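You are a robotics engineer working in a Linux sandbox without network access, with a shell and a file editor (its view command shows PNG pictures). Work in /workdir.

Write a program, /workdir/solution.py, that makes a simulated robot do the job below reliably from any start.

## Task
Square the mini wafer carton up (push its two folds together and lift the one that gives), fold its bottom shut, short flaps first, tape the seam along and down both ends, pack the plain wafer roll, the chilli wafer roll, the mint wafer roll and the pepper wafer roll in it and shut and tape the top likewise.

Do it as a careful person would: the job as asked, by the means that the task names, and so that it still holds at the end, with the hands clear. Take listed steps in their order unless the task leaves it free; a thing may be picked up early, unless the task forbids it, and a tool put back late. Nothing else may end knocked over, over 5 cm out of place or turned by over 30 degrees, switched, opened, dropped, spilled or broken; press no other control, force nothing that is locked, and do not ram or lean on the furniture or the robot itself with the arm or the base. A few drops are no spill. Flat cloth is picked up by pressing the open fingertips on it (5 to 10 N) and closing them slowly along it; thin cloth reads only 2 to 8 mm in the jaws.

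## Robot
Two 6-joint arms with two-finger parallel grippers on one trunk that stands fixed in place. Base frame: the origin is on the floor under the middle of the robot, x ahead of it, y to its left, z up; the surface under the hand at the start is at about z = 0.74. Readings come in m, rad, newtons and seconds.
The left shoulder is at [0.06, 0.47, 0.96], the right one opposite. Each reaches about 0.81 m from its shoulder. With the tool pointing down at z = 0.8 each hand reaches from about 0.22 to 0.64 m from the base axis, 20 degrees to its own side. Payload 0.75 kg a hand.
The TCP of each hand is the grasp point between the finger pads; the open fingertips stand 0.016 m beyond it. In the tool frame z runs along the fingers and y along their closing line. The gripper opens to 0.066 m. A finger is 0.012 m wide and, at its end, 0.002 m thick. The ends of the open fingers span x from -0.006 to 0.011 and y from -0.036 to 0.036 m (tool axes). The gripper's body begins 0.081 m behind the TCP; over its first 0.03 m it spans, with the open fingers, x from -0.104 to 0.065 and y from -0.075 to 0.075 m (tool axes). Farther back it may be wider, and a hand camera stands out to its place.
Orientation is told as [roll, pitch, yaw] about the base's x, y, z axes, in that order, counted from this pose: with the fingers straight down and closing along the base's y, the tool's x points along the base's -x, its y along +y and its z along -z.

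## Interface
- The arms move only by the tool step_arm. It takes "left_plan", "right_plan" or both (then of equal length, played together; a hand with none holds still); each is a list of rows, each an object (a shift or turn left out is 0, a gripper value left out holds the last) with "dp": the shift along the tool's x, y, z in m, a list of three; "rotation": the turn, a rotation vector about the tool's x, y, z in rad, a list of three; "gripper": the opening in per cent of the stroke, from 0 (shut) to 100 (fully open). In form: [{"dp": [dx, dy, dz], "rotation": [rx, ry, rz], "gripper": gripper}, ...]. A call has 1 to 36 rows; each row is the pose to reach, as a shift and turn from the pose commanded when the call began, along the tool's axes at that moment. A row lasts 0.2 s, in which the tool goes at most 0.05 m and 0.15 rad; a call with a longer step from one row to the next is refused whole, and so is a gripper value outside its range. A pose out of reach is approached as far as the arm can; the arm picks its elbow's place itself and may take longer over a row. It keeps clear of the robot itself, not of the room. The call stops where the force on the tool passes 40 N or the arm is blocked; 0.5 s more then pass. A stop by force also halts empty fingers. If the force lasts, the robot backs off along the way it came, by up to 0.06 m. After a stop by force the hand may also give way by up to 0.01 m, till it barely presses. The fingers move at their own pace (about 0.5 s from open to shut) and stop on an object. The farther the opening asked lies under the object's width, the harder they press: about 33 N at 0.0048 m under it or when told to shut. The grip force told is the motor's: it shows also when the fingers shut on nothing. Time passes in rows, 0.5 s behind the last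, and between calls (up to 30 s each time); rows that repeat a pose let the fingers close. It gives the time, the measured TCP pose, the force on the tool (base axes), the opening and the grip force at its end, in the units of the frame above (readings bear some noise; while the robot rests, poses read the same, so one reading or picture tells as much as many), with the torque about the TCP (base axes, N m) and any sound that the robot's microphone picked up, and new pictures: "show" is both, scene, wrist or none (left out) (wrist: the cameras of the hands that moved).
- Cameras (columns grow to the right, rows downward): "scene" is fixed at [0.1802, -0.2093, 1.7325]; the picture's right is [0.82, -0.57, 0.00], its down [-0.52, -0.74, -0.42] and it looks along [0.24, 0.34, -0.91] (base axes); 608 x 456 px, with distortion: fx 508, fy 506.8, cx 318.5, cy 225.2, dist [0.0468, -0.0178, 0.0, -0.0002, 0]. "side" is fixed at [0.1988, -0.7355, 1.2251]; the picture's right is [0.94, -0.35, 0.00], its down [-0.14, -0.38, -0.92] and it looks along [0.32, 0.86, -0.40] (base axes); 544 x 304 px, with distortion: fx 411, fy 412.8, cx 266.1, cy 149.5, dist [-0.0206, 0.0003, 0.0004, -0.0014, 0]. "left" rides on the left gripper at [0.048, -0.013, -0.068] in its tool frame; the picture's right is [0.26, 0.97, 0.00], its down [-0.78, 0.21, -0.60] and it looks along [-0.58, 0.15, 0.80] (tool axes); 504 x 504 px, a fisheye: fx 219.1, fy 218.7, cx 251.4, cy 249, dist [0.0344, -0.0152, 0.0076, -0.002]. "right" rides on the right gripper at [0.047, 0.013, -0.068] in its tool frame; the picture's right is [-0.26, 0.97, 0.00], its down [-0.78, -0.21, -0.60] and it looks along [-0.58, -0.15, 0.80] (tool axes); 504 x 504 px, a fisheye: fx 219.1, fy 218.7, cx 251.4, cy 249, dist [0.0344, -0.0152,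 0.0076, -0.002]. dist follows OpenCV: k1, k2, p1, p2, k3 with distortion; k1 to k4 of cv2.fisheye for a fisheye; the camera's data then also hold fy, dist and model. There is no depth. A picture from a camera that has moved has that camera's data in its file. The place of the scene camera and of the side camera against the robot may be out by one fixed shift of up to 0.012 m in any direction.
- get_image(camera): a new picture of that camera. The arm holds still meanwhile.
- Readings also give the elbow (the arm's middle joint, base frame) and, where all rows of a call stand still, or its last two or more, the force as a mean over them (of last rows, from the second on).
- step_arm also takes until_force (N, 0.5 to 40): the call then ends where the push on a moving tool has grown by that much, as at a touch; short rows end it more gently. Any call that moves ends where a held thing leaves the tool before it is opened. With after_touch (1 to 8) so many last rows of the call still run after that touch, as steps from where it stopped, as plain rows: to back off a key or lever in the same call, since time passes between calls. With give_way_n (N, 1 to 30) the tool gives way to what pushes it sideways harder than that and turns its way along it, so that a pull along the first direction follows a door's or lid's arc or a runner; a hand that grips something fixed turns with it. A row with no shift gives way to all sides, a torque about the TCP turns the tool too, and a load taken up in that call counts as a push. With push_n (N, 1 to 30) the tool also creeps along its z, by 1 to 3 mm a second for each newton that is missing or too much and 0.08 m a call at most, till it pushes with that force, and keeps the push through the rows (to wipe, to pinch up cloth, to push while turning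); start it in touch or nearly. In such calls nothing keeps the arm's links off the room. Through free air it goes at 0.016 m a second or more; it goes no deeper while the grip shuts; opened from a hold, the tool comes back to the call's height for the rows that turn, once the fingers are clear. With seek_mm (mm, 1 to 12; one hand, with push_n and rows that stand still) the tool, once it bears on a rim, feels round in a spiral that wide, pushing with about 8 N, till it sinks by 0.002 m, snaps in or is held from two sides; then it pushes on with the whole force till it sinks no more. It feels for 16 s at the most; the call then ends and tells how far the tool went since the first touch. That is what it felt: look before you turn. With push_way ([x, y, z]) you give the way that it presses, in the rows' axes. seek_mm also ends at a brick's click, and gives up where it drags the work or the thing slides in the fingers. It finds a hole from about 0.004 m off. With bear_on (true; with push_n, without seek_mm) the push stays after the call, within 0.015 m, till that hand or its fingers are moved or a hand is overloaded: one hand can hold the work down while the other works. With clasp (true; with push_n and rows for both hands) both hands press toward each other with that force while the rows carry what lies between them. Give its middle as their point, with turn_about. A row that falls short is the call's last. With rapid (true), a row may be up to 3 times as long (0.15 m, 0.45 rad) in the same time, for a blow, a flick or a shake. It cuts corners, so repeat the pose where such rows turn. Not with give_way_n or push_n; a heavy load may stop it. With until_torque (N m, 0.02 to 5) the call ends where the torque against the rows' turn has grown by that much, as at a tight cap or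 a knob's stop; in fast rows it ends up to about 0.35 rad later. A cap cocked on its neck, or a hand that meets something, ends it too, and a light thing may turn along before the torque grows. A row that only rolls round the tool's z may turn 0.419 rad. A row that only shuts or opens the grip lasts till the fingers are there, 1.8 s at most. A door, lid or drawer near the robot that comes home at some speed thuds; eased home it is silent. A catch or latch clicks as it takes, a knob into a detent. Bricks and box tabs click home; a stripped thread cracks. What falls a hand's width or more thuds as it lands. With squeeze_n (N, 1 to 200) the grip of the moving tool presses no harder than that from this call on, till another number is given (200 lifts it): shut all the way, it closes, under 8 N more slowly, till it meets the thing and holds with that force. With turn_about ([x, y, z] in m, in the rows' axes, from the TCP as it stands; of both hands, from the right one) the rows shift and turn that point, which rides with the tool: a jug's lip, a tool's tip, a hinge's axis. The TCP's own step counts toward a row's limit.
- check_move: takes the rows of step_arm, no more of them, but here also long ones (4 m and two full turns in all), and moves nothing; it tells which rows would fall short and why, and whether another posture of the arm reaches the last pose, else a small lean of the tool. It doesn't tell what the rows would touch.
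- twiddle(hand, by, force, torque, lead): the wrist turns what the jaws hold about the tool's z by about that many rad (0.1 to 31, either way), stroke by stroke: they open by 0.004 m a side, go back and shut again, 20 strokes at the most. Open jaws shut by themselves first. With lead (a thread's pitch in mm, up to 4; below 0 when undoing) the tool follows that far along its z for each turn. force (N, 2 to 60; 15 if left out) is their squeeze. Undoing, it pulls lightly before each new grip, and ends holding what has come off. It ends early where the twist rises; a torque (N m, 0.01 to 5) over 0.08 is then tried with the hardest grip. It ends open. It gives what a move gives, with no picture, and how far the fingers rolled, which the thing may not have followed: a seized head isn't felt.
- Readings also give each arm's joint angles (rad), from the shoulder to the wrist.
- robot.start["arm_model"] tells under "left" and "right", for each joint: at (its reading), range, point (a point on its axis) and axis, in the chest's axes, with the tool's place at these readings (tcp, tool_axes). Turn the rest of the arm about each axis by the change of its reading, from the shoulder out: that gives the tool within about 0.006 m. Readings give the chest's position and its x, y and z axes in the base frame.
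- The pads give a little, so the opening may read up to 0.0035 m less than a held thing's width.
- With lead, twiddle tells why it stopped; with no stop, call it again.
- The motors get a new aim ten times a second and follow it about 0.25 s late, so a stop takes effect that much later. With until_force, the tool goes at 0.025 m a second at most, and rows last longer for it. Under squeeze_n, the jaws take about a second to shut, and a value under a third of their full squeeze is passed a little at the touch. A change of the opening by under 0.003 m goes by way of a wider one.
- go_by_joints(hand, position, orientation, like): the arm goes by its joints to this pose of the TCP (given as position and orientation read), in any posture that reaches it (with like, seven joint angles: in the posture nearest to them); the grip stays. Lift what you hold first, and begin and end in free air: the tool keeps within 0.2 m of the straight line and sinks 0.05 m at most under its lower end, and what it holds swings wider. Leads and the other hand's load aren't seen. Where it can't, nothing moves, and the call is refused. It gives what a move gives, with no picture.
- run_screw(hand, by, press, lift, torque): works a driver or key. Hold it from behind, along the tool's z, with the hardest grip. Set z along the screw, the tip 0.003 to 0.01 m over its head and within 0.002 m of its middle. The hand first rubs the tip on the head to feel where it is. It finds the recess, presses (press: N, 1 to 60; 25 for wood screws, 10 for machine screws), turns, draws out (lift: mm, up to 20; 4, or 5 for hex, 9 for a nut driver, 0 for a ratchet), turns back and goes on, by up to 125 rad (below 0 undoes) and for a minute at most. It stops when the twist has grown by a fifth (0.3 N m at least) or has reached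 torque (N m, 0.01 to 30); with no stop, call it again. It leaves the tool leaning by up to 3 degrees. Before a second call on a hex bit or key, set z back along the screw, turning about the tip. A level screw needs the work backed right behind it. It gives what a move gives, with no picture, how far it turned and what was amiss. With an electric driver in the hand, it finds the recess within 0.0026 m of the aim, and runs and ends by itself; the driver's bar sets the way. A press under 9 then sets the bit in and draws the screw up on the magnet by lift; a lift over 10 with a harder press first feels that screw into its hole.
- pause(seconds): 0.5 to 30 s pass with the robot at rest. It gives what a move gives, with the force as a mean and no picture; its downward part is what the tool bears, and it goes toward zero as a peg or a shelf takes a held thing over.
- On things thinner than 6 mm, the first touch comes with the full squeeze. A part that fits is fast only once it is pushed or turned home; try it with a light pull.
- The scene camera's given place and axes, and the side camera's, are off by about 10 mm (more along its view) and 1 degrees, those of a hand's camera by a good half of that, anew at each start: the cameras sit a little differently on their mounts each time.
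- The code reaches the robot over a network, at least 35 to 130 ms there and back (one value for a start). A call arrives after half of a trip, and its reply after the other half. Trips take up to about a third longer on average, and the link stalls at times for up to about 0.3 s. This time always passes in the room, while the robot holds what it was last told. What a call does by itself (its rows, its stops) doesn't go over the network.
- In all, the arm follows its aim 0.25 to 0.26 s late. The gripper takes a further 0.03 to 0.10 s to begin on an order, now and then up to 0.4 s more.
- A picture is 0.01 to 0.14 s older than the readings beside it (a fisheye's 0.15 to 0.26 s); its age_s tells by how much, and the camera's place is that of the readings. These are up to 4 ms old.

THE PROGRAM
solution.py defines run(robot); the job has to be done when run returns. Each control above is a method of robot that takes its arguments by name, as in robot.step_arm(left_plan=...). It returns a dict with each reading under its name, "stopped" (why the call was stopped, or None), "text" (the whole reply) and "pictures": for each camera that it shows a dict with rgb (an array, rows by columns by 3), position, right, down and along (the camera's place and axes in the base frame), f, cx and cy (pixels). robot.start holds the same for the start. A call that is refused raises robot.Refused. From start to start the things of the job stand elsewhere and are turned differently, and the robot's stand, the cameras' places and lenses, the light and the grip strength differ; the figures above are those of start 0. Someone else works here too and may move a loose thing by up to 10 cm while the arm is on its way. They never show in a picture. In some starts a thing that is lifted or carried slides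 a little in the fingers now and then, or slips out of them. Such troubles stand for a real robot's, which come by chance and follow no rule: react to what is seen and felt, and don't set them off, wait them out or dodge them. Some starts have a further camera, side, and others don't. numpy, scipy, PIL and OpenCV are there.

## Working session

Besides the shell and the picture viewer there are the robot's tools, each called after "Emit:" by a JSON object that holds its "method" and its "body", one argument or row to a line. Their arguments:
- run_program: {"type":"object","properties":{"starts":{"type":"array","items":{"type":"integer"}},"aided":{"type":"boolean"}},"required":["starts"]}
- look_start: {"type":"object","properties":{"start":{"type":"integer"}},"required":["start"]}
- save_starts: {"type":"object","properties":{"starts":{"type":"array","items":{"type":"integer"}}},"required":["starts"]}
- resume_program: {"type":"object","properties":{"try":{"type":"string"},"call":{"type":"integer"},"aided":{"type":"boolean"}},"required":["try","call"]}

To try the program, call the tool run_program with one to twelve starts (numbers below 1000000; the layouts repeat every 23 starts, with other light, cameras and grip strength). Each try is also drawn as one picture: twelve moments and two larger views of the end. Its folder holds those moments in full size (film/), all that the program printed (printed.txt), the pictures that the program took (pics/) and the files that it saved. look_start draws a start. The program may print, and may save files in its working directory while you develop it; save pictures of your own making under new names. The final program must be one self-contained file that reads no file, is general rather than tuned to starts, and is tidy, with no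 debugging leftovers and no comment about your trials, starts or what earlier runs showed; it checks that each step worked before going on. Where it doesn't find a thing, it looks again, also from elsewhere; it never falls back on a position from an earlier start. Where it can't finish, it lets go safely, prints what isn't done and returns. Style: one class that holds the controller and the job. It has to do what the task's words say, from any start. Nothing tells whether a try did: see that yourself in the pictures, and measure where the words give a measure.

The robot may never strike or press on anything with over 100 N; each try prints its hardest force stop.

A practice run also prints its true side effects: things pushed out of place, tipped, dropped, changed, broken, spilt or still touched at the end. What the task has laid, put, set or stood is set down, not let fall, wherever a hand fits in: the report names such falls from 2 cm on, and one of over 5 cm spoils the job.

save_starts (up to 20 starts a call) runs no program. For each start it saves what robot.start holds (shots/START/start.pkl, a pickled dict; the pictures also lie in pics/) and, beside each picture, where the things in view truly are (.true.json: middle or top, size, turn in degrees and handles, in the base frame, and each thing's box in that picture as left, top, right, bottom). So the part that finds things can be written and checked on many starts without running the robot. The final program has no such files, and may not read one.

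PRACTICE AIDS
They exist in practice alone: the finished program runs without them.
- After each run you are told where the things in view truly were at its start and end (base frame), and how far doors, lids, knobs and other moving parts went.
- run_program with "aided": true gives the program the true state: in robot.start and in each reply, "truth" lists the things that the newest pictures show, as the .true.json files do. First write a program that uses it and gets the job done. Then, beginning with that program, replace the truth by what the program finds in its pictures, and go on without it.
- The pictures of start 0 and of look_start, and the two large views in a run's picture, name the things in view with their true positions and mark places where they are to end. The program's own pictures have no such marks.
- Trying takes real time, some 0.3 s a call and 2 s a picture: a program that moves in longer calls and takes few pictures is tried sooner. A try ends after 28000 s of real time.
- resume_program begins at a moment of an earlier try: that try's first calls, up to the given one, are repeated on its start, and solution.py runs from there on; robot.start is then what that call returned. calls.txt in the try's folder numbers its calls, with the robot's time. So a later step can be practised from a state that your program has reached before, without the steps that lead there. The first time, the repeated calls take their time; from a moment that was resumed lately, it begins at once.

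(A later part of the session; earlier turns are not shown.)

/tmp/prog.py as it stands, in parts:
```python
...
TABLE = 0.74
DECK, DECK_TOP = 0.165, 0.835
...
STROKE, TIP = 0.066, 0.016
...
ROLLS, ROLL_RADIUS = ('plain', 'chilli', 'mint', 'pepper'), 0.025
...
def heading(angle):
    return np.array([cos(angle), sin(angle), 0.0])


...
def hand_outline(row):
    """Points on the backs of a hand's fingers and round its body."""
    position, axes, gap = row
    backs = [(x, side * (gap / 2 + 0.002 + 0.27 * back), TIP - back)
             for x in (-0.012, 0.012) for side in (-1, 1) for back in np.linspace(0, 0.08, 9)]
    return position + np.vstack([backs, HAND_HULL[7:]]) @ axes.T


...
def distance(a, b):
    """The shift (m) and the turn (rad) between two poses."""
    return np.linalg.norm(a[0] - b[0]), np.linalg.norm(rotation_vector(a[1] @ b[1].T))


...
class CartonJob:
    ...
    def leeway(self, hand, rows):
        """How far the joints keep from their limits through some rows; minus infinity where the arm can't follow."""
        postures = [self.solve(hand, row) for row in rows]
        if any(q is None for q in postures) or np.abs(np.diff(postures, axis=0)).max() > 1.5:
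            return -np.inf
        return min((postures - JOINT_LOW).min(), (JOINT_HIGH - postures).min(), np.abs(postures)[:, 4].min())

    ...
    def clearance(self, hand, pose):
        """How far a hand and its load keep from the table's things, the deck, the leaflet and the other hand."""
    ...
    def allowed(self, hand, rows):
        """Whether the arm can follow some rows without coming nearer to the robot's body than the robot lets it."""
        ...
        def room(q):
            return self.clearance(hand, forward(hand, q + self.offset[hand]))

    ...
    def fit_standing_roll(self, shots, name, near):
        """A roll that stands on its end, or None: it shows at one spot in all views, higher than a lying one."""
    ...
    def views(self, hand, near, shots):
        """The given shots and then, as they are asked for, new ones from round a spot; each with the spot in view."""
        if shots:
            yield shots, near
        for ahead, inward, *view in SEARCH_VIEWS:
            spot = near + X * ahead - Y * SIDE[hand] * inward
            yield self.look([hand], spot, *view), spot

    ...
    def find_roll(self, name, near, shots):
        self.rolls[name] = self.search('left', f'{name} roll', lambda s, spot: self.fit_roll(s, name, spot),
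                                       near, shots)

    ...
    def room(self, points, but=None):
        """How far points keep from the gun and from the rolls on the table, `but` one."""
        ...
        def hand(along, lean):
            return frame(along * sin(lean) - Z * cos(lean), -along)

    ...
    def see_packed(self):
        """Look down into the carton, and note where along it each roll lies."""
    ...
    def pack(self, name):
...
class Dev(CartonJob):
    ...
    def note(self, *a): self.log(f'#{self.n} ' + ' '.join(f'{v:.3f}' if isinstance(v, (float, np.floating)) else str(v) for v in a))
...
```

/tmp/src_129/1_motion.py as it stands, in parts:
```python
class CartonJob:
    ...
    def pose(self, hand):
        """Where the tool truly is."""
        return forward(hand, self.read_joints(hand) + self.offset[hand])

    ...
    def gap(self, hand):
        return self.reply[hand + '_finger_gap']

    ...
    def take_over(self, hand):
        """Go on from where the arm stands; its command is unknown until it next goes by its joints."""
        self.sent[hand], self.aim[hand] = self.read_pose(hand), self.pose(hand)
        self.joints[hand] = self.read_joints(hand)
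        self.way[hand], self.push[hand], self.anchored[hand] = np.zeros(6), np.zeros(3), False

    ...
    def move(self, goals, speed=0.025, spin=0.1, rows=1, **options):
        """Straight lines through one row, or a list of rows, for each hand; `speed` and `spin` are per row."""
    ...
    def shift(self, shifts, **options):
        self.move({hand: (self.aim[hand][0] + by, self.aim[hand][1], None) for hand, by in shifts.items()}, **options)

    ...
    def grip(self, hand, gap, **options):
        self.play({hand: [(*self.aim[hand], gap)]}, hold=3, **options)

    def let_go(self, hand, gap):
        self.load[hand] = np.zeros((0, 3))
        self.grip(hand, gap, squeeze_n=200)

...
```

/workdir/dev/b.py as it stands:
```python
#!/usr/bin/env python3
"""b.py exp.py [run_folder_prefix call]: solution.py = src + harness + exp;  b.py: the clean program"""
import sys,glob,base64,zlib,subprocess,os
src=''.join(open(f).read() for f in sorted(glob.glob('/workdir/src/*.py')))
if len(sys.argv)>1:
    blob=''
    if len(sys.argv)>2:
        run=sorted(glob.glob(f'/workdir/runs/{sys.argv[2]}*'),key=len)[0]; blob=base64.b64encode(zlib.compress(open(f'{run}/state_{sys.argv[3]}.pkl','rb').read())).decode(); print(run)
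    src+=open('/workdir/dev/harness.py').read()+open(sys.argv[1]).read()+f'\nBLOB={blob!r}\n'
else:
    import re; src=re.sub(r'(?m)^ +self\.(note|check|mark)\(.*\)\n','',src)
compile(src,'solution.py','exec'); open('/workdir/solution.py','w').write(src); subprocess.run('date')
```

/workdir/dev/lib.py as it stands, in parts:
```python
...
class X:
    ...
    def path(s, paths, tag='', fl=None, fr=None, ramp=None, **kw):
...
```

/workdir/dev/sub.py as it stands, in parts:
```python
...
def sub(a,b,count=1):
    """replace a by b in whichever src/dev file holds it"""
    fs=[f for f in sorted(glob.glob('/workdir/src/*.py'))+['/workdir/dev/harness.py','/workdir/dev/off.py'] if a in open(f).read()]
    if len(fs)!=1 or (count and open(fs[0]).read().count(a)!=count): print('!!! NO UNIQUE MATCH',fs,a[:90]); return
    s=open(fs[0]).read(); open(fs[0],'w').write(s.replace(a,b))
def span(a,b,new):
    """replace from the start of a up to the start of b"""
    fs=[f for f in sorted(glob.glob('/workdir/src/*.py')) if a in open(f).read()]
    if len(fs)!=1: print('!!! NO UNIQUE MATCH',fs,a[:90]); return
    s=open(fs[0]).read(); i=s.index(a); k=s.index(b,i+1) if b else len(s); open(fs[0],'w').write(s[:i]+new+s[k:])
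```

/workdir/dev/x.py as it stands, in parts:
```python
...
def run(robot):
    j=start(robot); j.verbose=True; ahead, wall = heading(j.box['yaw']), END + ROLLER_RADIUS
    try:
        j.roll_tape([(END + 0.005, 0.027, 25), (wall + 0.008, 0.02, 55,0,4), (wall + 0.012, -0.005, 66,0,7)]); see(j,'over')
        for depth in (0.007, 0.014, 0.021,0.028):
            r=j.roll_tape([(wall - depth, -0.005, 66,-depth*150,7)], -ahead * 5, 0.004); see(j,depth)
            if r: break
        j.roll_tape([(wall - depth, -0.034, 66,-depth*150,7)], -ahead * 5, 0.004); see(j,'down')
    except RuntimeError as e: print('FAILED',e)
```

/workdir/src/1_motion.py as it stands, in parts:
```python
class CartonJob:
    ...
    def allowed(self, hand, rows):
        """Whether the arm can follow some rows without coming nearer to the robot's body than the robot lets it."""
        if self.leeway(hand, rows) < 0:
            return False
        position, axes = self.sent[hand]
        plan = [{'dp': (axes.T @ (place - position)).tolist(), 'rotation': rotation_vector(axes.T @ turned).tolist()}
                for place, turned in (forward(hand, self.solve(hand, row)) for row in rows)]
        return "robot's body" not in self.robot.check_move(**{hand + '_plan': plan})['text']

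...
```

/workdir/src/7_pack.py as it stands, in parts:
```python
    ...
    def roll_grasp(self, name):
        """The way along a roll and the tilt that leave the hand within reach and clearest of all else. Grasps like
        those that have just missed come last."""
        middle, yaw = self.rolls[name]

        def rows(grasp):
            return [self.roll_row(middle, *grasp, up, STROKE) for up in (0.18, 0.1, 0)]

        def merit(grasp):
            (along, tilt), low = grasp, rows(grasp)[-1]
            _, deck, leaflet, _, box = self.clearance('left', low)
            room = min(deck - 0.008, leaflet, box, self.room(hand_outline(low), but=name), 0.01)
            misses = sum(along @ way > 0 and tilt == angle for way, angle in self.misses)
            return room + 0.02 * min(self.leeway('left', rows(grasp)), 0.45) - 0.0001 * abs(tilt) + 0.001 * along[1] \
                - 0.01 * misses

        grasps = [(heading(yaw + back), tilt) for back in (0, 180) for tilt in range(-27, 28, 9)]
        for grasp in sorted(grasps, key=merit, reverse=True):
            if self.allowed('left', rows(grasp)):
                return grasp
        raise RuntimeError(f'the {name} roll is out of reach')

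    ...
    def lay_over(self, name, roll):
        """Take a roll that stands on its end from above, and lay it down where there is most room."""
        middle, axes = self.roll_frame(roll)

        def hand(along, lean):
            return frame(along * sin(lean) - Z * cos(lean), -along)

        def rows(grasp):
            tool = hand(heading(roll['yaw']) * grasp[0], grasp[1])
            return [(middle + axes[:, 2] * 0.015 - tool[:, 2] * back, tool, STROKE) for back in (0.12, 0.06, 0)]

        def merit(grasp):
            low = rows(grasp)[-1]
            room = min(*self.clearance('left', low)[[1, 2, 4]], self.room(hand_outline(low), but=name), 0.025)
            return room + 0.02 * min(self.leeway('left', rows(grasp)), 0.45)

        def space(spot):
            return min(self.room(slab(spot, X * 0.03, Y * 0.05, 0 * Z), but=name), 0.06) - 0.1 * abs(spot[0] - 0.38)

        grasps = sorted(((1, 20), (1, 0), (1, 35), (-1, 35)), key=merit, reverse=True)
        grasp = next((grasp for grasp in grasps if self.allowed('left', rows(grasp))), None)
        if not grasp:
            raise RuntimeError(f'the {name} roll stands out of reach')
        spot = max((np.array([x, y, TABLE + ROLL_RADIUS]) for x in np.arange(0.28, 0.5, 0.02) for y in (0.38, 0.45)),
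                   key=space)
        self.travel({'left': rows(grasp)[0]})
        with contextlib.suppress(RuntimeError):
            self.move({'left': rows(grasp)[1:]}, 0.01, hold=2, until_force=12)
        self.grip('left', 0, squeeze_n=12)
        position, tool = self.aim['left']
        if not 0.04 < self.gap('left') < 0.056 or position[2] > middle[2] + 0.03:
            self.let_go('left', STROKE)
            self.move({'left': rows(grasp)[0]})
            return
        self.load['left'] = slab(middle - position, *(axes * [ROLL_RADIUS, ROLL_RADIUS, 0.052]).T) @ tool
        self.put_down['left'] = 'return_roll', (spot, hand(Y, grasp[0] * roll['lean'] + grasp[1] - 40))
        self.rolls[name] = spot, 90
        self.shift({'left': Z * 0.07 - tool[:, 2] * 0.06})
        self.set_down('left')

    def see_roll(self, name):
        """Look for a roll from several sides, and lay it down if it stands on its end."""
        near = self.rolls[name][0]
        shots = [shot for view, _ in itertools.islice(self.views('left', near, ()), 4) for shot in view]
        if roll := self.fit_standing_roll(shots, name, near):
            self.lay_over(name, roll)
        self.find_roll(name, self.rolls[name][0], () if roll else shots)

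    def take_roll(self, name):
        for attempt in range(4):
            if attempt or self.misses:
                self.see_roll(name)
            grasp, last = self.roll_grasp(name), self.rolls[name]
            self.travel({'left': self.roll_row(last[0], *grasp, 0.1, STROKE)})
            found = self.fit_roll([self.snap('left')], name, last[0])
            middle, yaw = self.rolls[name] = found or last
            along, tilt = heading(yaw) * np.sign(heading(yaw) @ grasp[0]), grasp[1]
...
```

View /tmp/b.png

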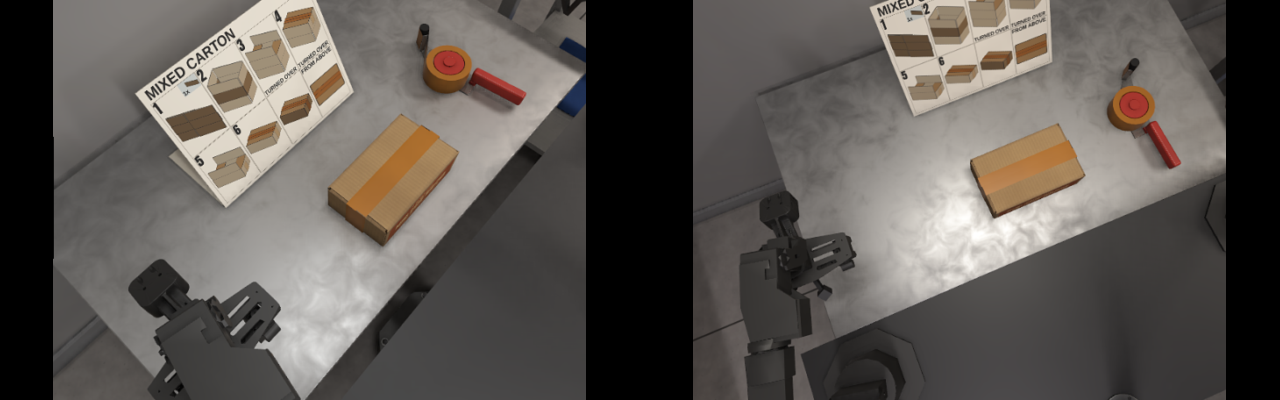

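View /workdir/runs/137_start230/film.png

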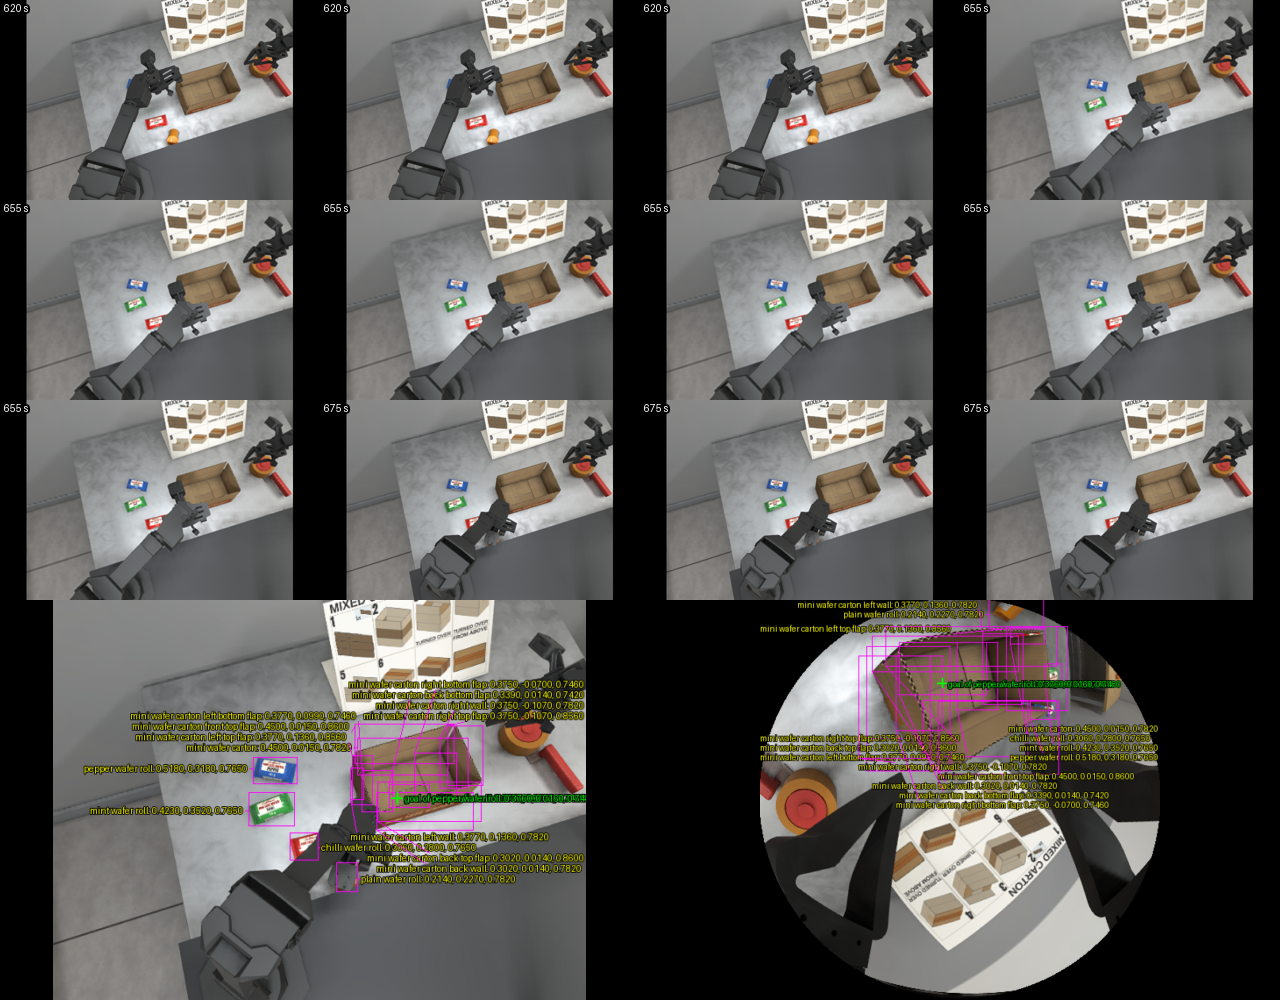

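```bash
cd /workdir && cat > /tmp/e.py <<'E'
import sys; sys.path.insert(0,'/workdir/dev')
from sub import *
sub("""        position, tool = self.aim['left']
        if not 0.04 < self.gap('left') < 0.056 or position[2] > middle[2] + 0.03:
            self.let_go('left', STROKE)
            self.move({'left': rows(grasp)[0]})
            return
""","""        position, tool = self.aim['left']
        if not 0.04 < self.gap('left') < 0.056 or distance(self.pose('left'), (position, tool))[0] > 0.012:
            self.take_over('left')
            with contextlib.suppress(RuntimeError):
                self.shift({'left': X * np.clip(DECK + 0.11 - middle[0], 0, 0.07)}, speed=0.008)
            self.let_go('left', STROKE)
            self.shift({'left': Z * 0.1})
            return
""")
sub("""        self.grip('left', 0, squeeze_n=12)
        position, tool = self.aim['left']
        if not 0.04""","""        self.note('down', grasp, self.reply['text'][:600])
        self.grip('left', 0, squeeze_n=12)
        position, tool = self.aim['left']
        if not 0.04""")
sub("""        if roll := self.fit_standing_roll(shots, name, near):
            self.lay_over(name, roll)
        self.find_roll(name, self.rolls[name][0], () if roll else shots)
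""","""        if roll := self.fit_standing_roll(shots, name, near):
            self.lay_over(name, roll)
        self.find_roll(name, self.rolls[name][0], () if roll else shots)
""")
span("""    def see_roll(self, name):""","""    def take_roll(self, name):""","""    def see_roll(self, name):
        \"\"\"Look for a roll from several sides, and lay it down if it stands on its end.\"\"\"
        for _ in range(4):
            near = self.rolls[name][0]
            shots = [shot for view, _ in itertools.islice(self.views('left', near, ()), 4) for shot in view]
            roll = self.fit_standing_roll(shots, name, near)
            if not roll:
                return self.find_roll(name, near, shots)
            self.rolls[name] = np.array([roll['x'], roll['y'], TABLE + ROLL_RADIUS]), roll['yaw']
            self.lay_over(name, roll)
        raise RuntimeError(f'the {name} roll stays on its end')

""")
E
python /tmp/e.py; sed -n '/def see_roll/,/def take_roll/p' src/7_pack.py; cat dev/sub.py; grep -n "def take_over" -A10 src/1_motion.py; grep -n "def views" -A28 src/*.py; grep -n "def find_roll" -A16 src/*.py
```

```text
    def see_roll(self, name):
        """Look for a roll from several sides, and lay it down if it stands on its end."""
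        for _ in range(4):
            near = self.rolls[name][0]
            shots = [shot for view, _ in itertools.islice(self.views('left', near, ()), 4) for shot in view]
            roll = self.fit_standing_roll(shots, name, near)
            if not roll:
                return self.find_roll(name, near, shots)
            self.rolls[name] = np.array([roll['x'], roll['y'], TABLE + ROLL_RADIUS]), roll['yaw']
            self.lay_over(name, roll)
        raise RuntimeError(f'the {name} roll stays on its end')

    def take_roll(self, name):
import glob
def sub(a,b,count=1):
    """replace a by b in whichever src/dev file holds it"""
    fs=[f for f in sorted(glob.glob('/workdir/src/*.py'))+['/workdir/dev/harness.py','/workdir/dev/off.py'] if a in open(f).read()]
    if len(fs)!=1 or (count and open(fs[0]).read().count(a)!=count): print('!!! NO UNIQUE MATCH',fs,a[:90]); return
    s=open(fs[0]).read(); open(fs[0],'w').write(s.replace(a,b))
def span(a,b,new):
    """replace from the start of a up to the start of b"""
    fs=[f for f in sorted(glob.glob('/workdir/src/*.py')) if a in open(f).read()]
    if len(fs)!=1: print('!!! NO UNIQUE MATCH',fs,a[:90]); return
    s=open(fs[0]).read(); i=s.index(a); k=s.index(b,i+1) if b else len(s); open(fs[0],'w').write(s[:i]+new+s[k:])
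52:    def take_over(self, hand):
53-        """Go on from where the arm stands; its command is unknown until it next goes by its joints."""
54-        self.sent[hand], self.aim[hand] = self.read_pose(hand), self.pose(hand)
55-        self.joints[hand] = self.read_joints(hand)
56-        self.way[hand], self.push[hand], self.anchored[hand] = np.zeros(6), np.zeros(3), False
57-
58-    def solve(self, hand, pose, near=None, margin=0.0):
59-        """The joint readings that truly put the tool at a pose, or None if it is out of reach."""
60-        q = inverse(hand, pose, None if near is None else near + self.offset[hand])
61-        if q is None:
62-            return None
src/3_find.py:272:    def views(self, hand, near, shots):
src/3_find.py-273-        """The given shots and then, as they are asked for, new ones from round a spot; each with the spot in view."""
src/3_find.py-274-        if shots:
src/3_find.py-275-            yield shots, near
src/3_find.py-276-        for ahead, inward, *view in SEARCH_VIEWS:
src/3_find.py-277-            spot = near + X * ahead - Y * SIDE[hand] * inward
src/3_find.py-278-            yield self.look([hand], spot, *view), spot
src/3_find.py-279-
src/3_find.py-280-    def search(self, hand, name, finder, near, shots):
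src/3_find.py-281-        """What `finder(shots, spot)` finds in the first view that shows it."""
src/3_find.py-282-        for view in self.views(hand, near, shots):
src/3_find.py-283-            if found := finder(*view):
src/3_find.py-284-                return found
src/3_find.py-285-        raise RuntimeError(f'the {name} is nowhere to be seen')
src/3_find.py-286-
src/3_find.py-287-    def search_gun(self, near, shots=()):
src/3_find.py-288-        """The gun as the first clear view shows it or, failing that, the best of the views."""
src/3_find.py-289-        best, most = None, 0.65
src/3_find.py-290-        for view in self.views('right', near, shots):
src/3_find.py-291-            gun, fitting = self.fit_gun(*view)
src/3_find.py-292-            self.note('fit_gun', fitting, *(gun[key] for key in (*PLACE, 'roll') if gun))
src/3_find.py-293-            if fitting > most:
src/3_find.py-294-                best, most = gun, fitting
src/3_find.py-295-            if most > 0.82:
src/3_find.py-296-                break
src/3_find.py-297-        if not best:
src/3_find.py-298-            raise RuntimeError('the tape gun is nowhere to be seen')
src/3_find.py-299-        return best
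src/3_find.py-300-
src/3_find.py:301:    def find_roll(self, name, near, shots):
src/3_find.py-302-        self.rolls[name] = self.search('left', f'{name} roll', lambda s, spot: self.fit_roll(s, name, spot),
src/3_find.py-303-                                       near, shots)
src/3_find.py-304-
src/3_find.py-305-    def survey(self, shots):
src/3_find.py-306-        """Find the flat carton, the gun and the rolls."""
src/3_find.py-307-        middle, right, left = (np.array([0.42, y, TABLE + 0.012]) for y in (0, -0.36, 0.3))
src/3_find.py-308-        label, yaw = self.search('right', 'carton', lambda s, spot: self.patch(s, 'label', (0.235, 0.07), spot, 0.33),
src/3_find.py-309-                                 middle, shots)
src/3_find.py-310-        x, y, _ = label + heading(yaw) * WIDTH / 2
src/3_find.py-311-        self.box = dict(x=x, y=y, z=TABLE, yaw=yaw, roll=0, shear=2, lower=0, **dict.fromkeys(FLAPS, 0))
src/3_find.py-312-        self.gun = self.gun_place = self.search_gun(right, shots)
src/3_find.py-313-        for name in ROLLS:
src/3_find.py-314-            self.find_roll(name, left, shots)
src/3_find.py-315-        self.find_box()
src/3_find.py-316-
src/3_find.py-317-    def room(self, points, but=None):
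```

```bash
cd /workdir && cat > /tmp/e.py <<'E'
import sys; sys.path.insert(0,'/workdir/dev')
from sub import *
sub("""            self.take_over('left')
            with contextlib.suppress(RuntimeError):
                self.shift({'left': X * np.clip(DECK + 0.11 - middle[0], 0, 0.07)}, speed=0.008)
""","""            away = X * np.clip(DECK + 0.11 - middle[0], 0, 0.07)
            with contextlib.suppress(RuntimeError):
                self.move({'left': (self.pose('left')[0] + away, tool, None)}, 0.008)
""")
sub("""        return "robot's body" not in self.robot.check_move(**{hand + '_plan': plan})['text']""",
"""        self.note('check', self.robot.check_move(**{hand + '_plan': plan})['text'][:500])
        return "robot's body" not in self.robot.check_move(**{hand + '_plan': plan})['text']""")
E
python /tmp/e.py; sed -i 's/^    if j.rolls\[.plain.\]\[0\]\[1\]>0.33:/    if False:/' dev/e.py; python dev/b.py dev/e.py
```

```text
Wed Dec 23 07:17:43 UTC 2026
```

Emit:
{"method": "resume_program", "body": {
  "try": "130_start230",
  "call": 297
}}

```text
start 230: the program ran to its end; ended at 741 s after 70 calls; force stops 0; side effects: none; picture: runs/138_start230/film.png
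truly, at the start (base frame, m): mini wafer carton middle [0.469, 0.064, 0.742], turned -104.0 degrees; plain wafer roll middle [0.23, 0.271, 0.765], turned -89.0 degrees; mini wafer carton inside top [0.435, 0.072, 0.816], turned -104.0 degrees; chilli wafer roll middle [0.305, 0.28, 0.765], turned -93.0 degrees; mint wafer roll middle [0.423, 0.352, 0.765], turned -86.0 degrees; pepper wafer roll middle [0.518, 0.318, 0.765], turned -118.0 degrees; mini wafer carton back bottom flap middle [0.358, -0.058, 0.751], turned to 0.0 degrees (shut 90.0, open 0.0); mini wafer carton front bottom flap middle [0.393, 0.083, 0.742], turned to 0.0 degrees (shut 90.0, open 0.0); mini wafer carton right bottom flap middle [0.35, -0.105, 0.744], turned to -0.0 degrees (shut 90.0, open 0.0); mini wafer carton left bottom flap middle [0.409, 0.128, 0.748], turned to 0.0 degrees (shut 90.0, open 0.0); mini wafer carton back wall middle [0.433, -0.077, 0.751], turned to 178.0 degrees (shut 90.0, open 0.0); mini wafer carton left wall middle [0.48, 0.11, 0.748], turned to 2.0 degrees (shut 90.0, open 0.0); mini wafer carton back top flap middle [0.508, -0.096, 0.751], turned to 0.0 degrees (shut 90.0, open 0.0); mini wafer carton front top flap middle [0.544, 0.044, 0.742], turned to 0.0 degrees (shut 90.0, open 0.0); mini wafer carton left top flap middle [0.552, 0.092, 0.748], turned to 0.0 degrees (shut 90.0, open 0.0); red tape gun middle [0.384, -0.326, 0.769], turned 10.0 degrees
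truly, at the end (base frame, m): mini wafer carton middle [0.45, 0.015, 0.782], turned -90.0 degrees; plain wafer roll middle [0.26, 0.237, 0.765], turned 155.0 degrees; mini wafer carton inside top [0.376, 0.016, 0.748], turned -90.0 degrees; chilli wafer roll middle [0.337, 0.286, 0.765], turned -72.0 degrees; mint wafer roll middle [0.423, 0.352, 0.765], turned -86.0 degrees; pepper wafer roll middle [0.518, 0.318, 0.765], turned -118.0 degrees; mini wafer carton right top flap middle [0.375, -0.107, 0.856], turned to -0.0 degrees (shut 90.0, open 0.0); mini wafer carton right wall middle [0.375, -0.107, 0.782], turned to 89.0 degrees (shut 90.0, open 0.0); mini wafer carton front top flap middle [0.45, 0.015, 0.86], turned to 0.4 degrees (shut 90.0, open 0.0); mini wafer carton back top flap middle [0.302, 0.014, 0.86], turned to 0.5 degrees (shut 90.0, open 0.0); mini wafer carton left top flap middle [0.377, 0.136, 0.856], turned to 0.0 degrees (shut 90.0, open 0.0); mini wafer carton right bottom flap middle [0.375, -0.07, 0.746], turned to 89.8 degrees (shut 90.0, open 0.0); mini wafer carton back wall middle [0.302, 0.014, 0.782], turned to 91.0 degrees (shut 90.0, open 0.0); red tape gun middle [0.389, -0.33, 0.769], turned 10.0 degrees; mini wafer carton left wall middle [0.377, 0.136, 0.782], turned to 89.0 degrees (shut 90.0, open 0.0); mini wafer carton front bottom flap middle [0.413, 0.015, 0.742], turned to 90.1 degrees (shut 90.0, open 0.0)
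truly, parts that move: mini wafer carton back bottom flap turns from 90 (shut) to 0 (open) degrees: 0 at the start, 0 to 90.1 on the way, 90.1 at the end; mini wafer carton front bottom flap turns from 90 (shut) to 0 (open) degrees: 0 at the start, 0 to 90.1 on the way, 90.1 at the end; mini wafer carton right bottom flap turns from 90 (shut) to 0 (open) degrees: -0 at the start, -0 to 89.8 on the way, 89.8 at the end; mini wafer carton left bottom flap turns from 90 (shut) to 0 (open) degrees: 0 at the start, 0 to 89.8 on the way, 89.8 at the end; mini wafer carton back wall turns from 90 (shut) to 0 (open) degrees: 178 at the start, 91 to 178 on the way, 91 at the end; mini wafer carton left wall turns from 90 (shut) to 0 (open) degrees: 2 at the start, 2 to 89 on the way, 89 at the end; mini wafer carton back top flap turns from 90 (shut) to 0 (open) degrees: 0 at the start, 0 to 0.5 on the way, 0.5 at the end; mini wafer carton front top flap turns from 90 (shut) to 0 (open) degrees: 0 at the start, 0 to 0.4 on the way, 0.4 at the end
0.018 m and 0.367 rad; no clear posture reaches the last pose from here; it does with the tool turned by [-0.384, 0.297, 0.157] rad about the base axes)
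#34 lay_over |l 205,228,810 e=9,-7,29 F=1,0,2 g=66/0 
   down (1, 20) time: 672.5
left_position: [0.2131, 0.22, 0.8223]
left_orientation: [0.032, -0.318, 2.477]
left_wrist_force: [1.4, 0.3, 1.6]
left_moment: [0.12, 0.06, -0.05]
left_finger_gap: 0.0661
left_finger_force: 0.1
left_joint angles: [0.942, 0.293, 0.0, 2.089, 0.133, 1.059, -2.941]
left_elbow: [0.1445, 0.3575, 1.2307]
left hand out of reach, approached as far as the arm can: row 10 (row 10: the arm would meet the robot's body; short by 0.011 m and 0.0 rad)
right_position: [0.3804, -0.1449, 1.0099]
right_orientation: [0.623, -0.145, -0.122]
right_wrist_force: [-1.1, -0.8, 0.1]
right_moment: [-0.06, -0.02
#35 lay_over |l 203,229,809 e=7,-7,28 F=0,0,1 g=43/10 
#36 lay_over |l 214,226,812 e=0,0,0 F=2,-1,-0 g=31/0  STOP stopped in row 3 (left hand): the held thing left the tool; the comman
#37 let_go |l 213,226,812 e=-1,-1,-0 F=1,-1,-2 g=66/0 
#38 lay_over |l 214,224,918 e=-1,-2,6 F=-0,0,-2 g=66/0 
   filled 0.739 0.197 0.234
   standing 0.616 0.207 0.229 0.783 151.324 31 [0.49, 0.44, 0.45, 0.45, 0.47, 0.62, 0.61, 0.45, 0.44, 0.47, 0.46, 0.46]
   check left hand would fall short: row 1, 2, 3 (row 1: joint 6 at its end (1 is at the shoulder); short by 0.025 m and 0.489 rad; no clear posture reaches the last pose from here; it does with the tool turned by [-0.209, 0.122, 0.087] rad about the base axes)
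#51 lay_over |l 202,233,801 e=6,-2,20 F=1,-1,2 g=66/0 
   down (1, 20) time: 716.9
left_position: [0.2109, 0.2247, 0.8143]
left_orientation: [0.033, -0.326, 2.588]
left_wrist_force: [1.2, -0.9, 1.6]
left_moment: [0.11, 0.03, -0.05]
left_finger_gap: 0.066
left_finger_force: 0.1
left_joint angles: [0.918, 0.302, 0.0, 2.121, 0.171, 1.021, -2.883]
left_elbow: [0.1477, 0.354, 1.2302]
left hand out of reach, approached as far as the arm can: row 11 (row 11: the arm would meet the robot's body; short by 0.012 m and 0.0 rad)
right_position: [0.3808, -0.145, 1.0102]
right_orientation: [0.623, -0.143, -0.122]
right_wrist_force: [0.6, 0.1, 0.2]
right_moment: [-0.03, 0.02, -
#52 lay_over |l 200,233,800 e=4,-2,19 F=-0,0,1 g=48/10 
#53 lay_over |l 276,228,820 e=8,-5,20 F=-1,2,1 g=48/9 
#54 let_go |l 276,229,820 e=9,-4,20 F=-2,2,0 g=66/0 
#55 lay_over |l 277,229,920 e=9,-5,20 F=0,0,-3 g=66/0 
   filled 0.390 0.249 0.235
(array([0.2525, 0.2387, 0.765 ]), 154.59228515625)
```

```bash
cd /workdir && cat > /tmp/e.py <<'E'
import sys; sys.path.insert(0,'/workdir/dev')
from sub import *
sub("""        self.note('check', self.robot.check_move(**{hand + '_plan': plan})['text'][:500])
""","")
sub("""        self.note('down', grasp, self.reply['text'][:600])
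""","")
sub("""            away = X * np.clip(DECK + 0.11 - middle[0], 0, 0.07)
            with contextlib.suppress(RuntimeError):
                self.move({'left': (self.pose('left')[0] + away, tool, None)}, 0.008)
""","""            self.take_over('left')
            with contextlib.suppress(RuntimeError):
                self.shift({'left': X * np.clip(DECK + 0.11 - middle[0], 0, 0.07)}, speed=0.008)
""")
sub('''"""Take a roll that stands on its end from above, and lay it down where there is most room."""''',
'''"""Take a roll that stands on its end from above, and lay it down where there is most room. If the deck keeps
        the hand from getting round it, only draw it away from the deck."""''')
E
python /tmp/e.py; cat src/8_job.py; grep -n "misses" src/*.py
```

```text
    # ------------------------------------------------------------------ the job

    def retreat(self):
        """Stop pressing, draw the hands back into free air, and put back what they hold."""
        for hand in HANDS:
            if self.holding(hand):
                with contextlib.suppress(RuntimeError):
                    self.grip(hand, 0)
                if self.gap(hand) < 0.012:
                    self.let_go(hand, 0)
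            position, axes = self.aim[hand]
            for shift in (Z * 0.02 - axes[:, 2] * 0.02 * (not self.holding(hand)), Z * max(0.01, 0.95 - position[2])):
                with contextlib.suppress(RuntimeError):
                    self.release({hand: shift})
        for hand in HANDS:
            if self.holding(hand):
                self.set_down(hand)
            self.park(hand)

    def set_down(self, hand):
        method, way = self.put_down[hand]
        getattr(self, method)(way)

    def achieve(self, task, step, done, tries):
        """Repeat a step until its result is seen; after trouble, draw back and look at the carton again."""
        trouble = None
        for attempt in range(tries + 1):
            try:
                if trouble:
                    self.retreat()
                    if self.box:
                        self.find_box()
                trouble = None
                if done():
                    self.mark(task)
                    return True
                if attempt < tries:
                    step()
            except RuntimeError as error:
                trouble = error
                print(f'Trouble while trying to {task}: {trouble}.')
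        self.mark(task)
        return False

    def erect(self):
        """The next step from a flat carton to one that stands square."""
        if self.box['shear'] > 77:
            self.stand_up()
        elif self.box['shear'] > 30 or self.placed_well():
            self.square_up()
        else:
            self.slide_flat()

    def stands_at(self, x, y, yaw):
        return math.hypot(self.box['x'] - x, self.box['y'] - y) < 0.015 and abs(self.box['yaw'] - yaw) < 4

    def bring_to(self, site):
        """Slide the carton to a site; a loaded one that stays behind is pinched harder."""
        for attempt in range(4):
            if self.stands_at(*site):
                return
            self.turn_box(*site, 0.01 if attempt and self.packed else 0.002)
        raise RuntimeError('the carton does not go where it is turned to')

    def centre_box(self, site=CLOSING_SITE, least_y=-0.09):
        """Bring a carton that has strayed out of the hands' reach back to a site."""
        if abs(self.box['x'] - site[0]) > 0.035 or not least_y < self.box['y'] < 0.05 or abs(self.box['yaw'] - 90) > 12:
            self.bring_to((*site, 90))

    def tape(self, face):
        """The next step toward a taped seam: put a dropped gun back, lay a strip of tape, or look at that strip."""
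        if self.gun_taken:
            self.recover_gun()
        elif not self.strip_laid:
            if not self.long_flaps_set:
                self.shut_flaps()
            self.bring_to(TAPING_SITE)
            self.take_gun()
            self.tape_seam()
            self.set_down('right')
            self.find_box()
        else:
            self.bring_to(TURNING_SITE)
            if self.find_tape(self.tape_run()) is not None:
                self.taped.add(face)
                self.strips = 0
            self.strip_laid = False

    def stages(self):
        """For each stage of the job: its name, its step, the test of its result and how often it may be tried."""
        def closing(face):
            return [(f'fold the short {face} flaps', self.crease_short_flaps,
                     lambda: min(self.box['left'], self.box['right']) > 40, 3),
                    (f'fold the long {face} flaps', self.shut_flaps, lambda: self.long_flaps_set, 5),
                    (f'tape the {face}', lambda: self.tape(face), lambda: face in self.taped, 16)]

        def packing(name):
            return f'pack the {name} roll', lambda: self.pack(name), lambda: name in self.see_packed(), 6

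        return [('find the things', lambda: self.survey(self.calibrate()), lambda: len(self.rolls) == len(ROLLS), 3),
                ('square the carton up', self.erect, lambda: self.box['roll'] == 90, 10),
                *closing('bottom'),
                ('turn the carton over', self.turn_over, self.turned_over, 3),
                *map(packing, ROLLS),
                *closing('top')]

    def work(self):
        stages = self.stages()
        while stages and self.achieve(*stages[0]):
            stages.pop(0)
        with contextlib.suppress(RuntimeError):
            self.retreat()
        left = ', '.join(task for task, *_ in stages)
        print(f'Not done: {left}.' if left else 'The carton is packed and taped.')


def run(robot):
    CartonJob(robot).work()
src/1_motion.py:24:        self.rolls, self.packed, self.misses = {}, {}, []
src/7_pack.py:24:            misses = sum(along @ way > 0 and tilt == angle for way, angle in self.misses)
src/7_pack.py:26:                - 0.01 * misses
src/7_pack.py:104:            if attempt or self.misses:
src/7_pack.py:117:        self.misses.append(grasp)
src/7_pack.py:132:        self.misses = []
```

```bash
cd /workdir && cat > /tmp/e.py <<'E'
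import sys; sys.path.insert(0,'/workdir/dev')
from sub import *
sub("self.rolls, self.packed, self.misses = {}, {}, []","self.rolls, self.packed, self.tried = {}, {}, {name: [] for name in ROLLS}")
sub("for way, angle in self.misses)","for way, angle in self.tried[name])")
sub("if attempt or self.misses:","if attempt or self.tried[name]:")
sub("self.misses.append(grasp)","self.tried[name].append(grasp)")
sub("""        self.misses = []
""","")
sub("those that have just missed come last.","those that have failed on this roll come last.")
E
python /tmp/e.py; grep -n "misses" dev/*.py | grep -v solution_ | head; python - <<'E'
s=open('/workdir/dev/e.py').read()
s=s.replace("j.misses=[(-Y,0)]","j.tried['plain']=[(-Y,0)]")
s=s[:s.index("    j.verbose=True")]+"    j.see_packed(); j.pack('plain'); print(j.see_packed())\n"
open('/workdir/dev/e.py','w').write(s)
E
tail -4 dev/e.py; python dev/b.py dev/e.py
```

```text
dev/e.py:13:    j.find_box(); j.taped={'bottom'}; j.misses=[(-Y,0)]
dev/e.py:16:        j.misses=[]; j.see_packed(); j.pack('plain'); print(j.see_packed())
dev/harness.py:81:    j.squarings = getattr(j, 'squarings', 0); j.strips = getattr(j, 'strips', 0); j.misses = getattr(j, 'misses', []) or []; j.long_flaps_set = getattr(j, 'long_flaps_set', min(j.box['near'], j.box['far']) > 40 if j.box else False)
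dev/stand.py:31:            stand(j,name,at); j.misses=[]
    for name in ROLLS[1:]: j.find_roll(name,np.array([0.42,0.3,TABLE+0.012]),shots)
    j.rolls['plain']=np.array([0.226,0.271,TABLE+ROLL_RADIUS]),91
    j.find_box(); j.taped={'bottom'}; j.tried['plain']=[(-Y,0)]
    j.see_packed(); j.pack('plain'); print(j.see_packed())
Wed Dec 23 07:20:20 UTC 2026
```

Emit:
{"method": "resume_program", "body": {
  "try": "130_start230",
  "call": 297
}}

```text
start 230: the program crashed; ended at 814 s after 95 calls; force stops 0; side effects: roll plain is still touched; picture: runs/139_start230/film.png
truly, at the start (base frame, m): mini wafer carton middle [0.469, 0.064, 0.742], turned -104.0 degrees; plain wafer roll middle [0.23, 0.271, 0.765], turned -89.0 degrees; mini wafer carton inside top [0.435, 0.072, 0.816], turned -104.0 degrees; chilli wafer roll middle [0.305, 0.28, 0.765], turned -93.0 degrees; mint wafer roll middle [0.423, 0.352, 0.765], turned -86.0 degrees; pepper wafer roll middle [0.518, 0.318, 0.765], turned -118.0 degrees; mini wafer carton back bottom flap middle [0.358, -0.058, 0.751], turned to 0.0 degrees (shut 90.0, open 0.0); mini wafer carton front bottom flap middle [0.393, 0.083, 0.742], turned to 0.0 degrees (shut 90.0, open 0.0); mini wafer carton right bottom flap middle [0.35, -0.105, 0.744], turned to -0.0 degrees (shut 90.0, open 0.0); mini wafer carton left bottom flap middle [0.409, 0.128, 0.748], turned to 0.0 degrees (shut 90.0, open 0.0); mini wafer carton back wall middle [0.433, -0.077, 0.751], turned to 178.0 degrees (shut 90.0, open 0.0); mini wafer carton left wall middle [0.48, 0.11, 0.748], turned to 2.0 degrees (shut 90.0, open 0.0); mini wafer carton back top flap middle [0.508, -0.096, 0.751], turned to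 0.0 degrees (shut 90.0, open 0.0); mini wafer carton front top flap middle [0.544, 0.044, 0.742], turned to 0.0 degrees (shut 90.0, open 0.0); mini wafer carton left top flap middle [0.552, 0.092, 0.748], turned to 0.0 degrees (shut 90.0, open 0.0); red tape gun middle [0.384, -0.326, 0.769], turned 10.0 degrees
truly, at the end (base frame, m): mini wafer carton middle [0.45, 0.015, 0.782], turned -90.0 degrees; plain wafer roll middle [0.215, 0.232, 0.782], turned 143.0 degrees; mini wafer carton inside top [0.376, 0.016, 0.748], turned -90.0 degrees; chilli wafer roll middle [0.306, 0.28, 0.765], turned -93.0 degrees; mint wafer roll middle [0.423, 0.352, 0.765], turned -86.0 degrees; pepper wafer roll middle [0.518, 0.318, 0.765], turned -118.0 degrees; mini wafer carton right top flap middle [0.375, -0.107, 0.856], turned to -0.0 degrees (shut 90.0, open 0.0); mini wafer carton left top flap middle [0.377, 0.136, 0.856], turned to 0.0 degrees (shut 90.0, open 0.0); mini wafer carton left wall middle [0.377, 0.136, 0.782], turned to 89.0 degrees (shut 90.0, open 0.0); mini wafer carton right wall middle [0.375, -0.107, 0.782], turned to 89.0 degrees (shut 90.0, open 0.0); mini wafer carton front top flap middle [0.45, 0.015, 0.86], turned to 0.4 degrees (shut 90.0, open 0.0); mini wafer carton back top flap middle [0.302, 0.014, 0.86], turned to 0.5 degrees (shut 90.0, open 0.0); mini wafer carton back wall middle [0.302, 0.014, 0.782], turned to 91.0 degrees (shut 90.0, open 0.0); mini wafer carton left bottom flap middle [0.377, 0.099, 0.746], turned to 89.8 degrees (shut 90.0, open 0.0); mini wafer carton right bottom flap middle [0.375, -0.07, 0.746], turned to 89.8 degrees (shut 90.0, open 0.0); red tape gun middle [0.389, -0.33, 0.769], turned 10.0 degrees
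truly, parts that move: mini wafer carton back bottom flap turns from 90 (shut) to 0 (open) degrees: 0 at the start, 0 to 90.1 on the way, 90.1 at the end; mini wafer carton front bottom flap turns from 90 (shut) to 0 (open) degrees: 0 at the start, 0 to 90.1 on the way, 90.1 at the end; mini wafer carton right bottom flap turns from 90 (shut) to 0 (open) degrees: -0 at the start, -0 to 89.8 on the way, 89.8 at the end; mini wafer carton left bottom flap turns from 90 (shut) to 0 (open) degrees: 0 at the start, 0 to 89.8 on the way, 89.8 at the end; mini wafer carton back wall turns from 90 (shut) to 0 (open) degrees: 178 at the start, 91 to 178 on the way, 91 at the end; mini wafer carton left wall turns from 90 (shut) to 0 (open) degrees: 2 at the start, 2 to 89 on the way, 89 at the end; mini wafer carton back top flap turns from 90 (shut) to 0 (open) degrees: 0 at the start, 0 to 0.5 on the way, 0.5 at the end; mini wafer carton front top flap turns from 90 (shut) to 0 (open) degrees: 0 at the start, 0 to 0.4 on the way, 0.4 at the end
   fit_gun 0
   fit_gun 0
   fit_gun 0.993 0.297 -0.362 9.924 0
   packed
   filled 0.743 0.196 0.233
   standing 0.635 0.207 0.228 0.783 144.901 31 [0.44, 0.45, 0.45, 0.44, 0.47, 0.63, 0.63, 0.44, 0.45, 0.47, 0.47, 0.46]
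#38 lay_over |l 216,227,809 e=0,0,0 F=0,-2,-0 g=31/0  STOP stopped in row 4 (left hand): the held thing left the tool; the comman
   filled 0.724 0.199 0.238
   standing 0.575 0.208 0.232 0.783 144.793 31 [0.47, 0.43, 0.45, 0.45, 0.46, 0.57, 0.57, 0.45, 0.45, 0.44, 0.44, 0.45]
   filled 0.647 0.198 0.236
   standing 0.589 0.208 0.231 0.783 144.177 31 [0.47, 0.44, 0.45, 0.45, 0.46, 0.59, 0.58, 0.48, 0.44, 0.44, 0.46, 0.45]
   filled 0.759 0.196 0.235
   standing 0.649 0.208 0.230 0.783 145.902 31 [0.47, 0.44, 0.45, 0.45, 0.48, 0.64, 0.65, 0.47, 0.44, 0.49, 0.48, 0.48]
#87 lay_over |l 217,228,807 e=0,0,0 F=1,-1,-1 g=33/0  STOP stopped in row 4 (left hand): the held thing left the tool; the comman
Traceback (most recent call last):
  File "solution.py", line 2048, in run
    j.see_packed(); j.pack('plain'); print(j.see_packed())
                    ~~~~~~^^^^^^^^^
  File "solution.py", line 1825, in pack
    self.take_roll(name)
    ~~~~~~~~~~~~~~^^^^^^
  File "solution.py", line 1725, in take_roll
    self.see_roll(name)
    ~~~~~~~~~~~~~^^^^^^
  File "solution.py", line 1720, in see_roll
    raise RuntimeError(f'the {name} roll stays on its end')
RuntimeError: the plain roll stays on its end
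```

```bash
cd /workdir && cat > /tmp/e.py <<'E'
import sys; sys.path.insert(0,'/workdir/dev')
from sub import *
sub("tool = hand(heading(roll['yaw']) * grasp[0], grasp[1])","tool = hand(heading(roll['yaw'] + grasp[2]) * grasp[0], grasp[1])")
sub("""            room = min(*self.clearance('left', low)[[1, 2, 4]], self.room(hand_outline(low), but=name), 0.025)
            return room + 0.02 * min(self.leeway('left', rows(grasp)), 0.45)
""","""            _, deck, leaflet, _, box = self.clearance('left', low)
            room = min(deck - 0.02, leaflet, box, self.room(hand_outline(low), but=name), 0.025)
            self.note('grasp', grasp, deck, box, room, self.leeway('left', rows(grasp)))
            return room + 0.02 * min(self.leeway('left', rows(grasp)), 0.45) - 0.0001 * abs(grasp[2])
""")
sub("""        grasps = sorted(((1, 20), (1, 0), (1, 35), (-1, 35)), key=merit, reverse=True)
        grasp = next((grasp for grasp in grasps if self.allowed('left', rows(grasp))), None)
""","""        grasps = [(*way, swing) for way in ((1, 20), (1, 0), (1, 35), (-1, 35)) for swing in range(-30, 31, 15)]
        grasp = next((way for way in sorted(grasps, key=merit, reverse=True) if self.allowed('left', rows(way))), None)
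        self.note('chosen', grasp)
""")
E
python /tmp/e.py; grep lay_over runs/139_start230/moves.txt | cut -c1-90; sed -i 's/j.see_packed(); j.pack(.plain.); print/j.verbose=True; j.see_packed(); j.pack("plain"); print/' dev/e.py; python dev/b.py dev/e.py
```

```text
#36 lay_over |l 204,229,810 e=8,-6,29 F=-0,-1,1 g=66/0 
#37 lay_over |l 203,229,808 e=7,-6,28 F=0,0,2 g=44/9 
#38 lay_over |l 216,227,809 e=0,0,0 F=0,-2,-0 g=31/0  STOP stopped in row 4 (left hand): t
#40 lay_over |l 216,225,915 e=-0,-2,6 F=0,-1,-2 g=66/0 
#53 lay_over |l 205,233,807 e=8,-7,26 F=0,1,2 g=66/0 
#54 lay_over |l 204,234,805 e=7,-6,24 F=1,-0,2 g=44/10 
#54 lay_over |l 204,234,805 e=0,0,0 F=1,-0,2 g=44/10 
#56 lay_over |l 206,232,907 e=1,-1,2 F=-0,-0,-2 g=66/0 
#69 lay_over |l 205,233,808 e=8,-6,27 F=2,-1,1 g=66/0 
#70 lay_over |l 204,233,806 e=7,-6,25 F=0,-0,2 g=44/10 
#70 lay_over |l 204,233,806 e=0,0,0 F=0,-0,2 g=44/10 
#72 lay_over |l 206,231,907 e=2,-1,1 F=1,0,-2 g=66/0 
#85 lay_over |l 204,232,807 e=7,-6,26 F=-0,0,2 g=66/0 
#86 lay_over |l 203,232,806 e=6,-6,25 F=0,0,2 g=45/10 
#87 lay_over |l 217,228,807 e=0,0,0 F=1,-1,-1 g=33/0  STOP stopped in row 4 (left hand): t
#89 lay_over |l 217,226,913 e=0,-2,6 F=0,0,-3 g=66/0 
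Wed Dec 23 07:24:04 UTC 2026
```

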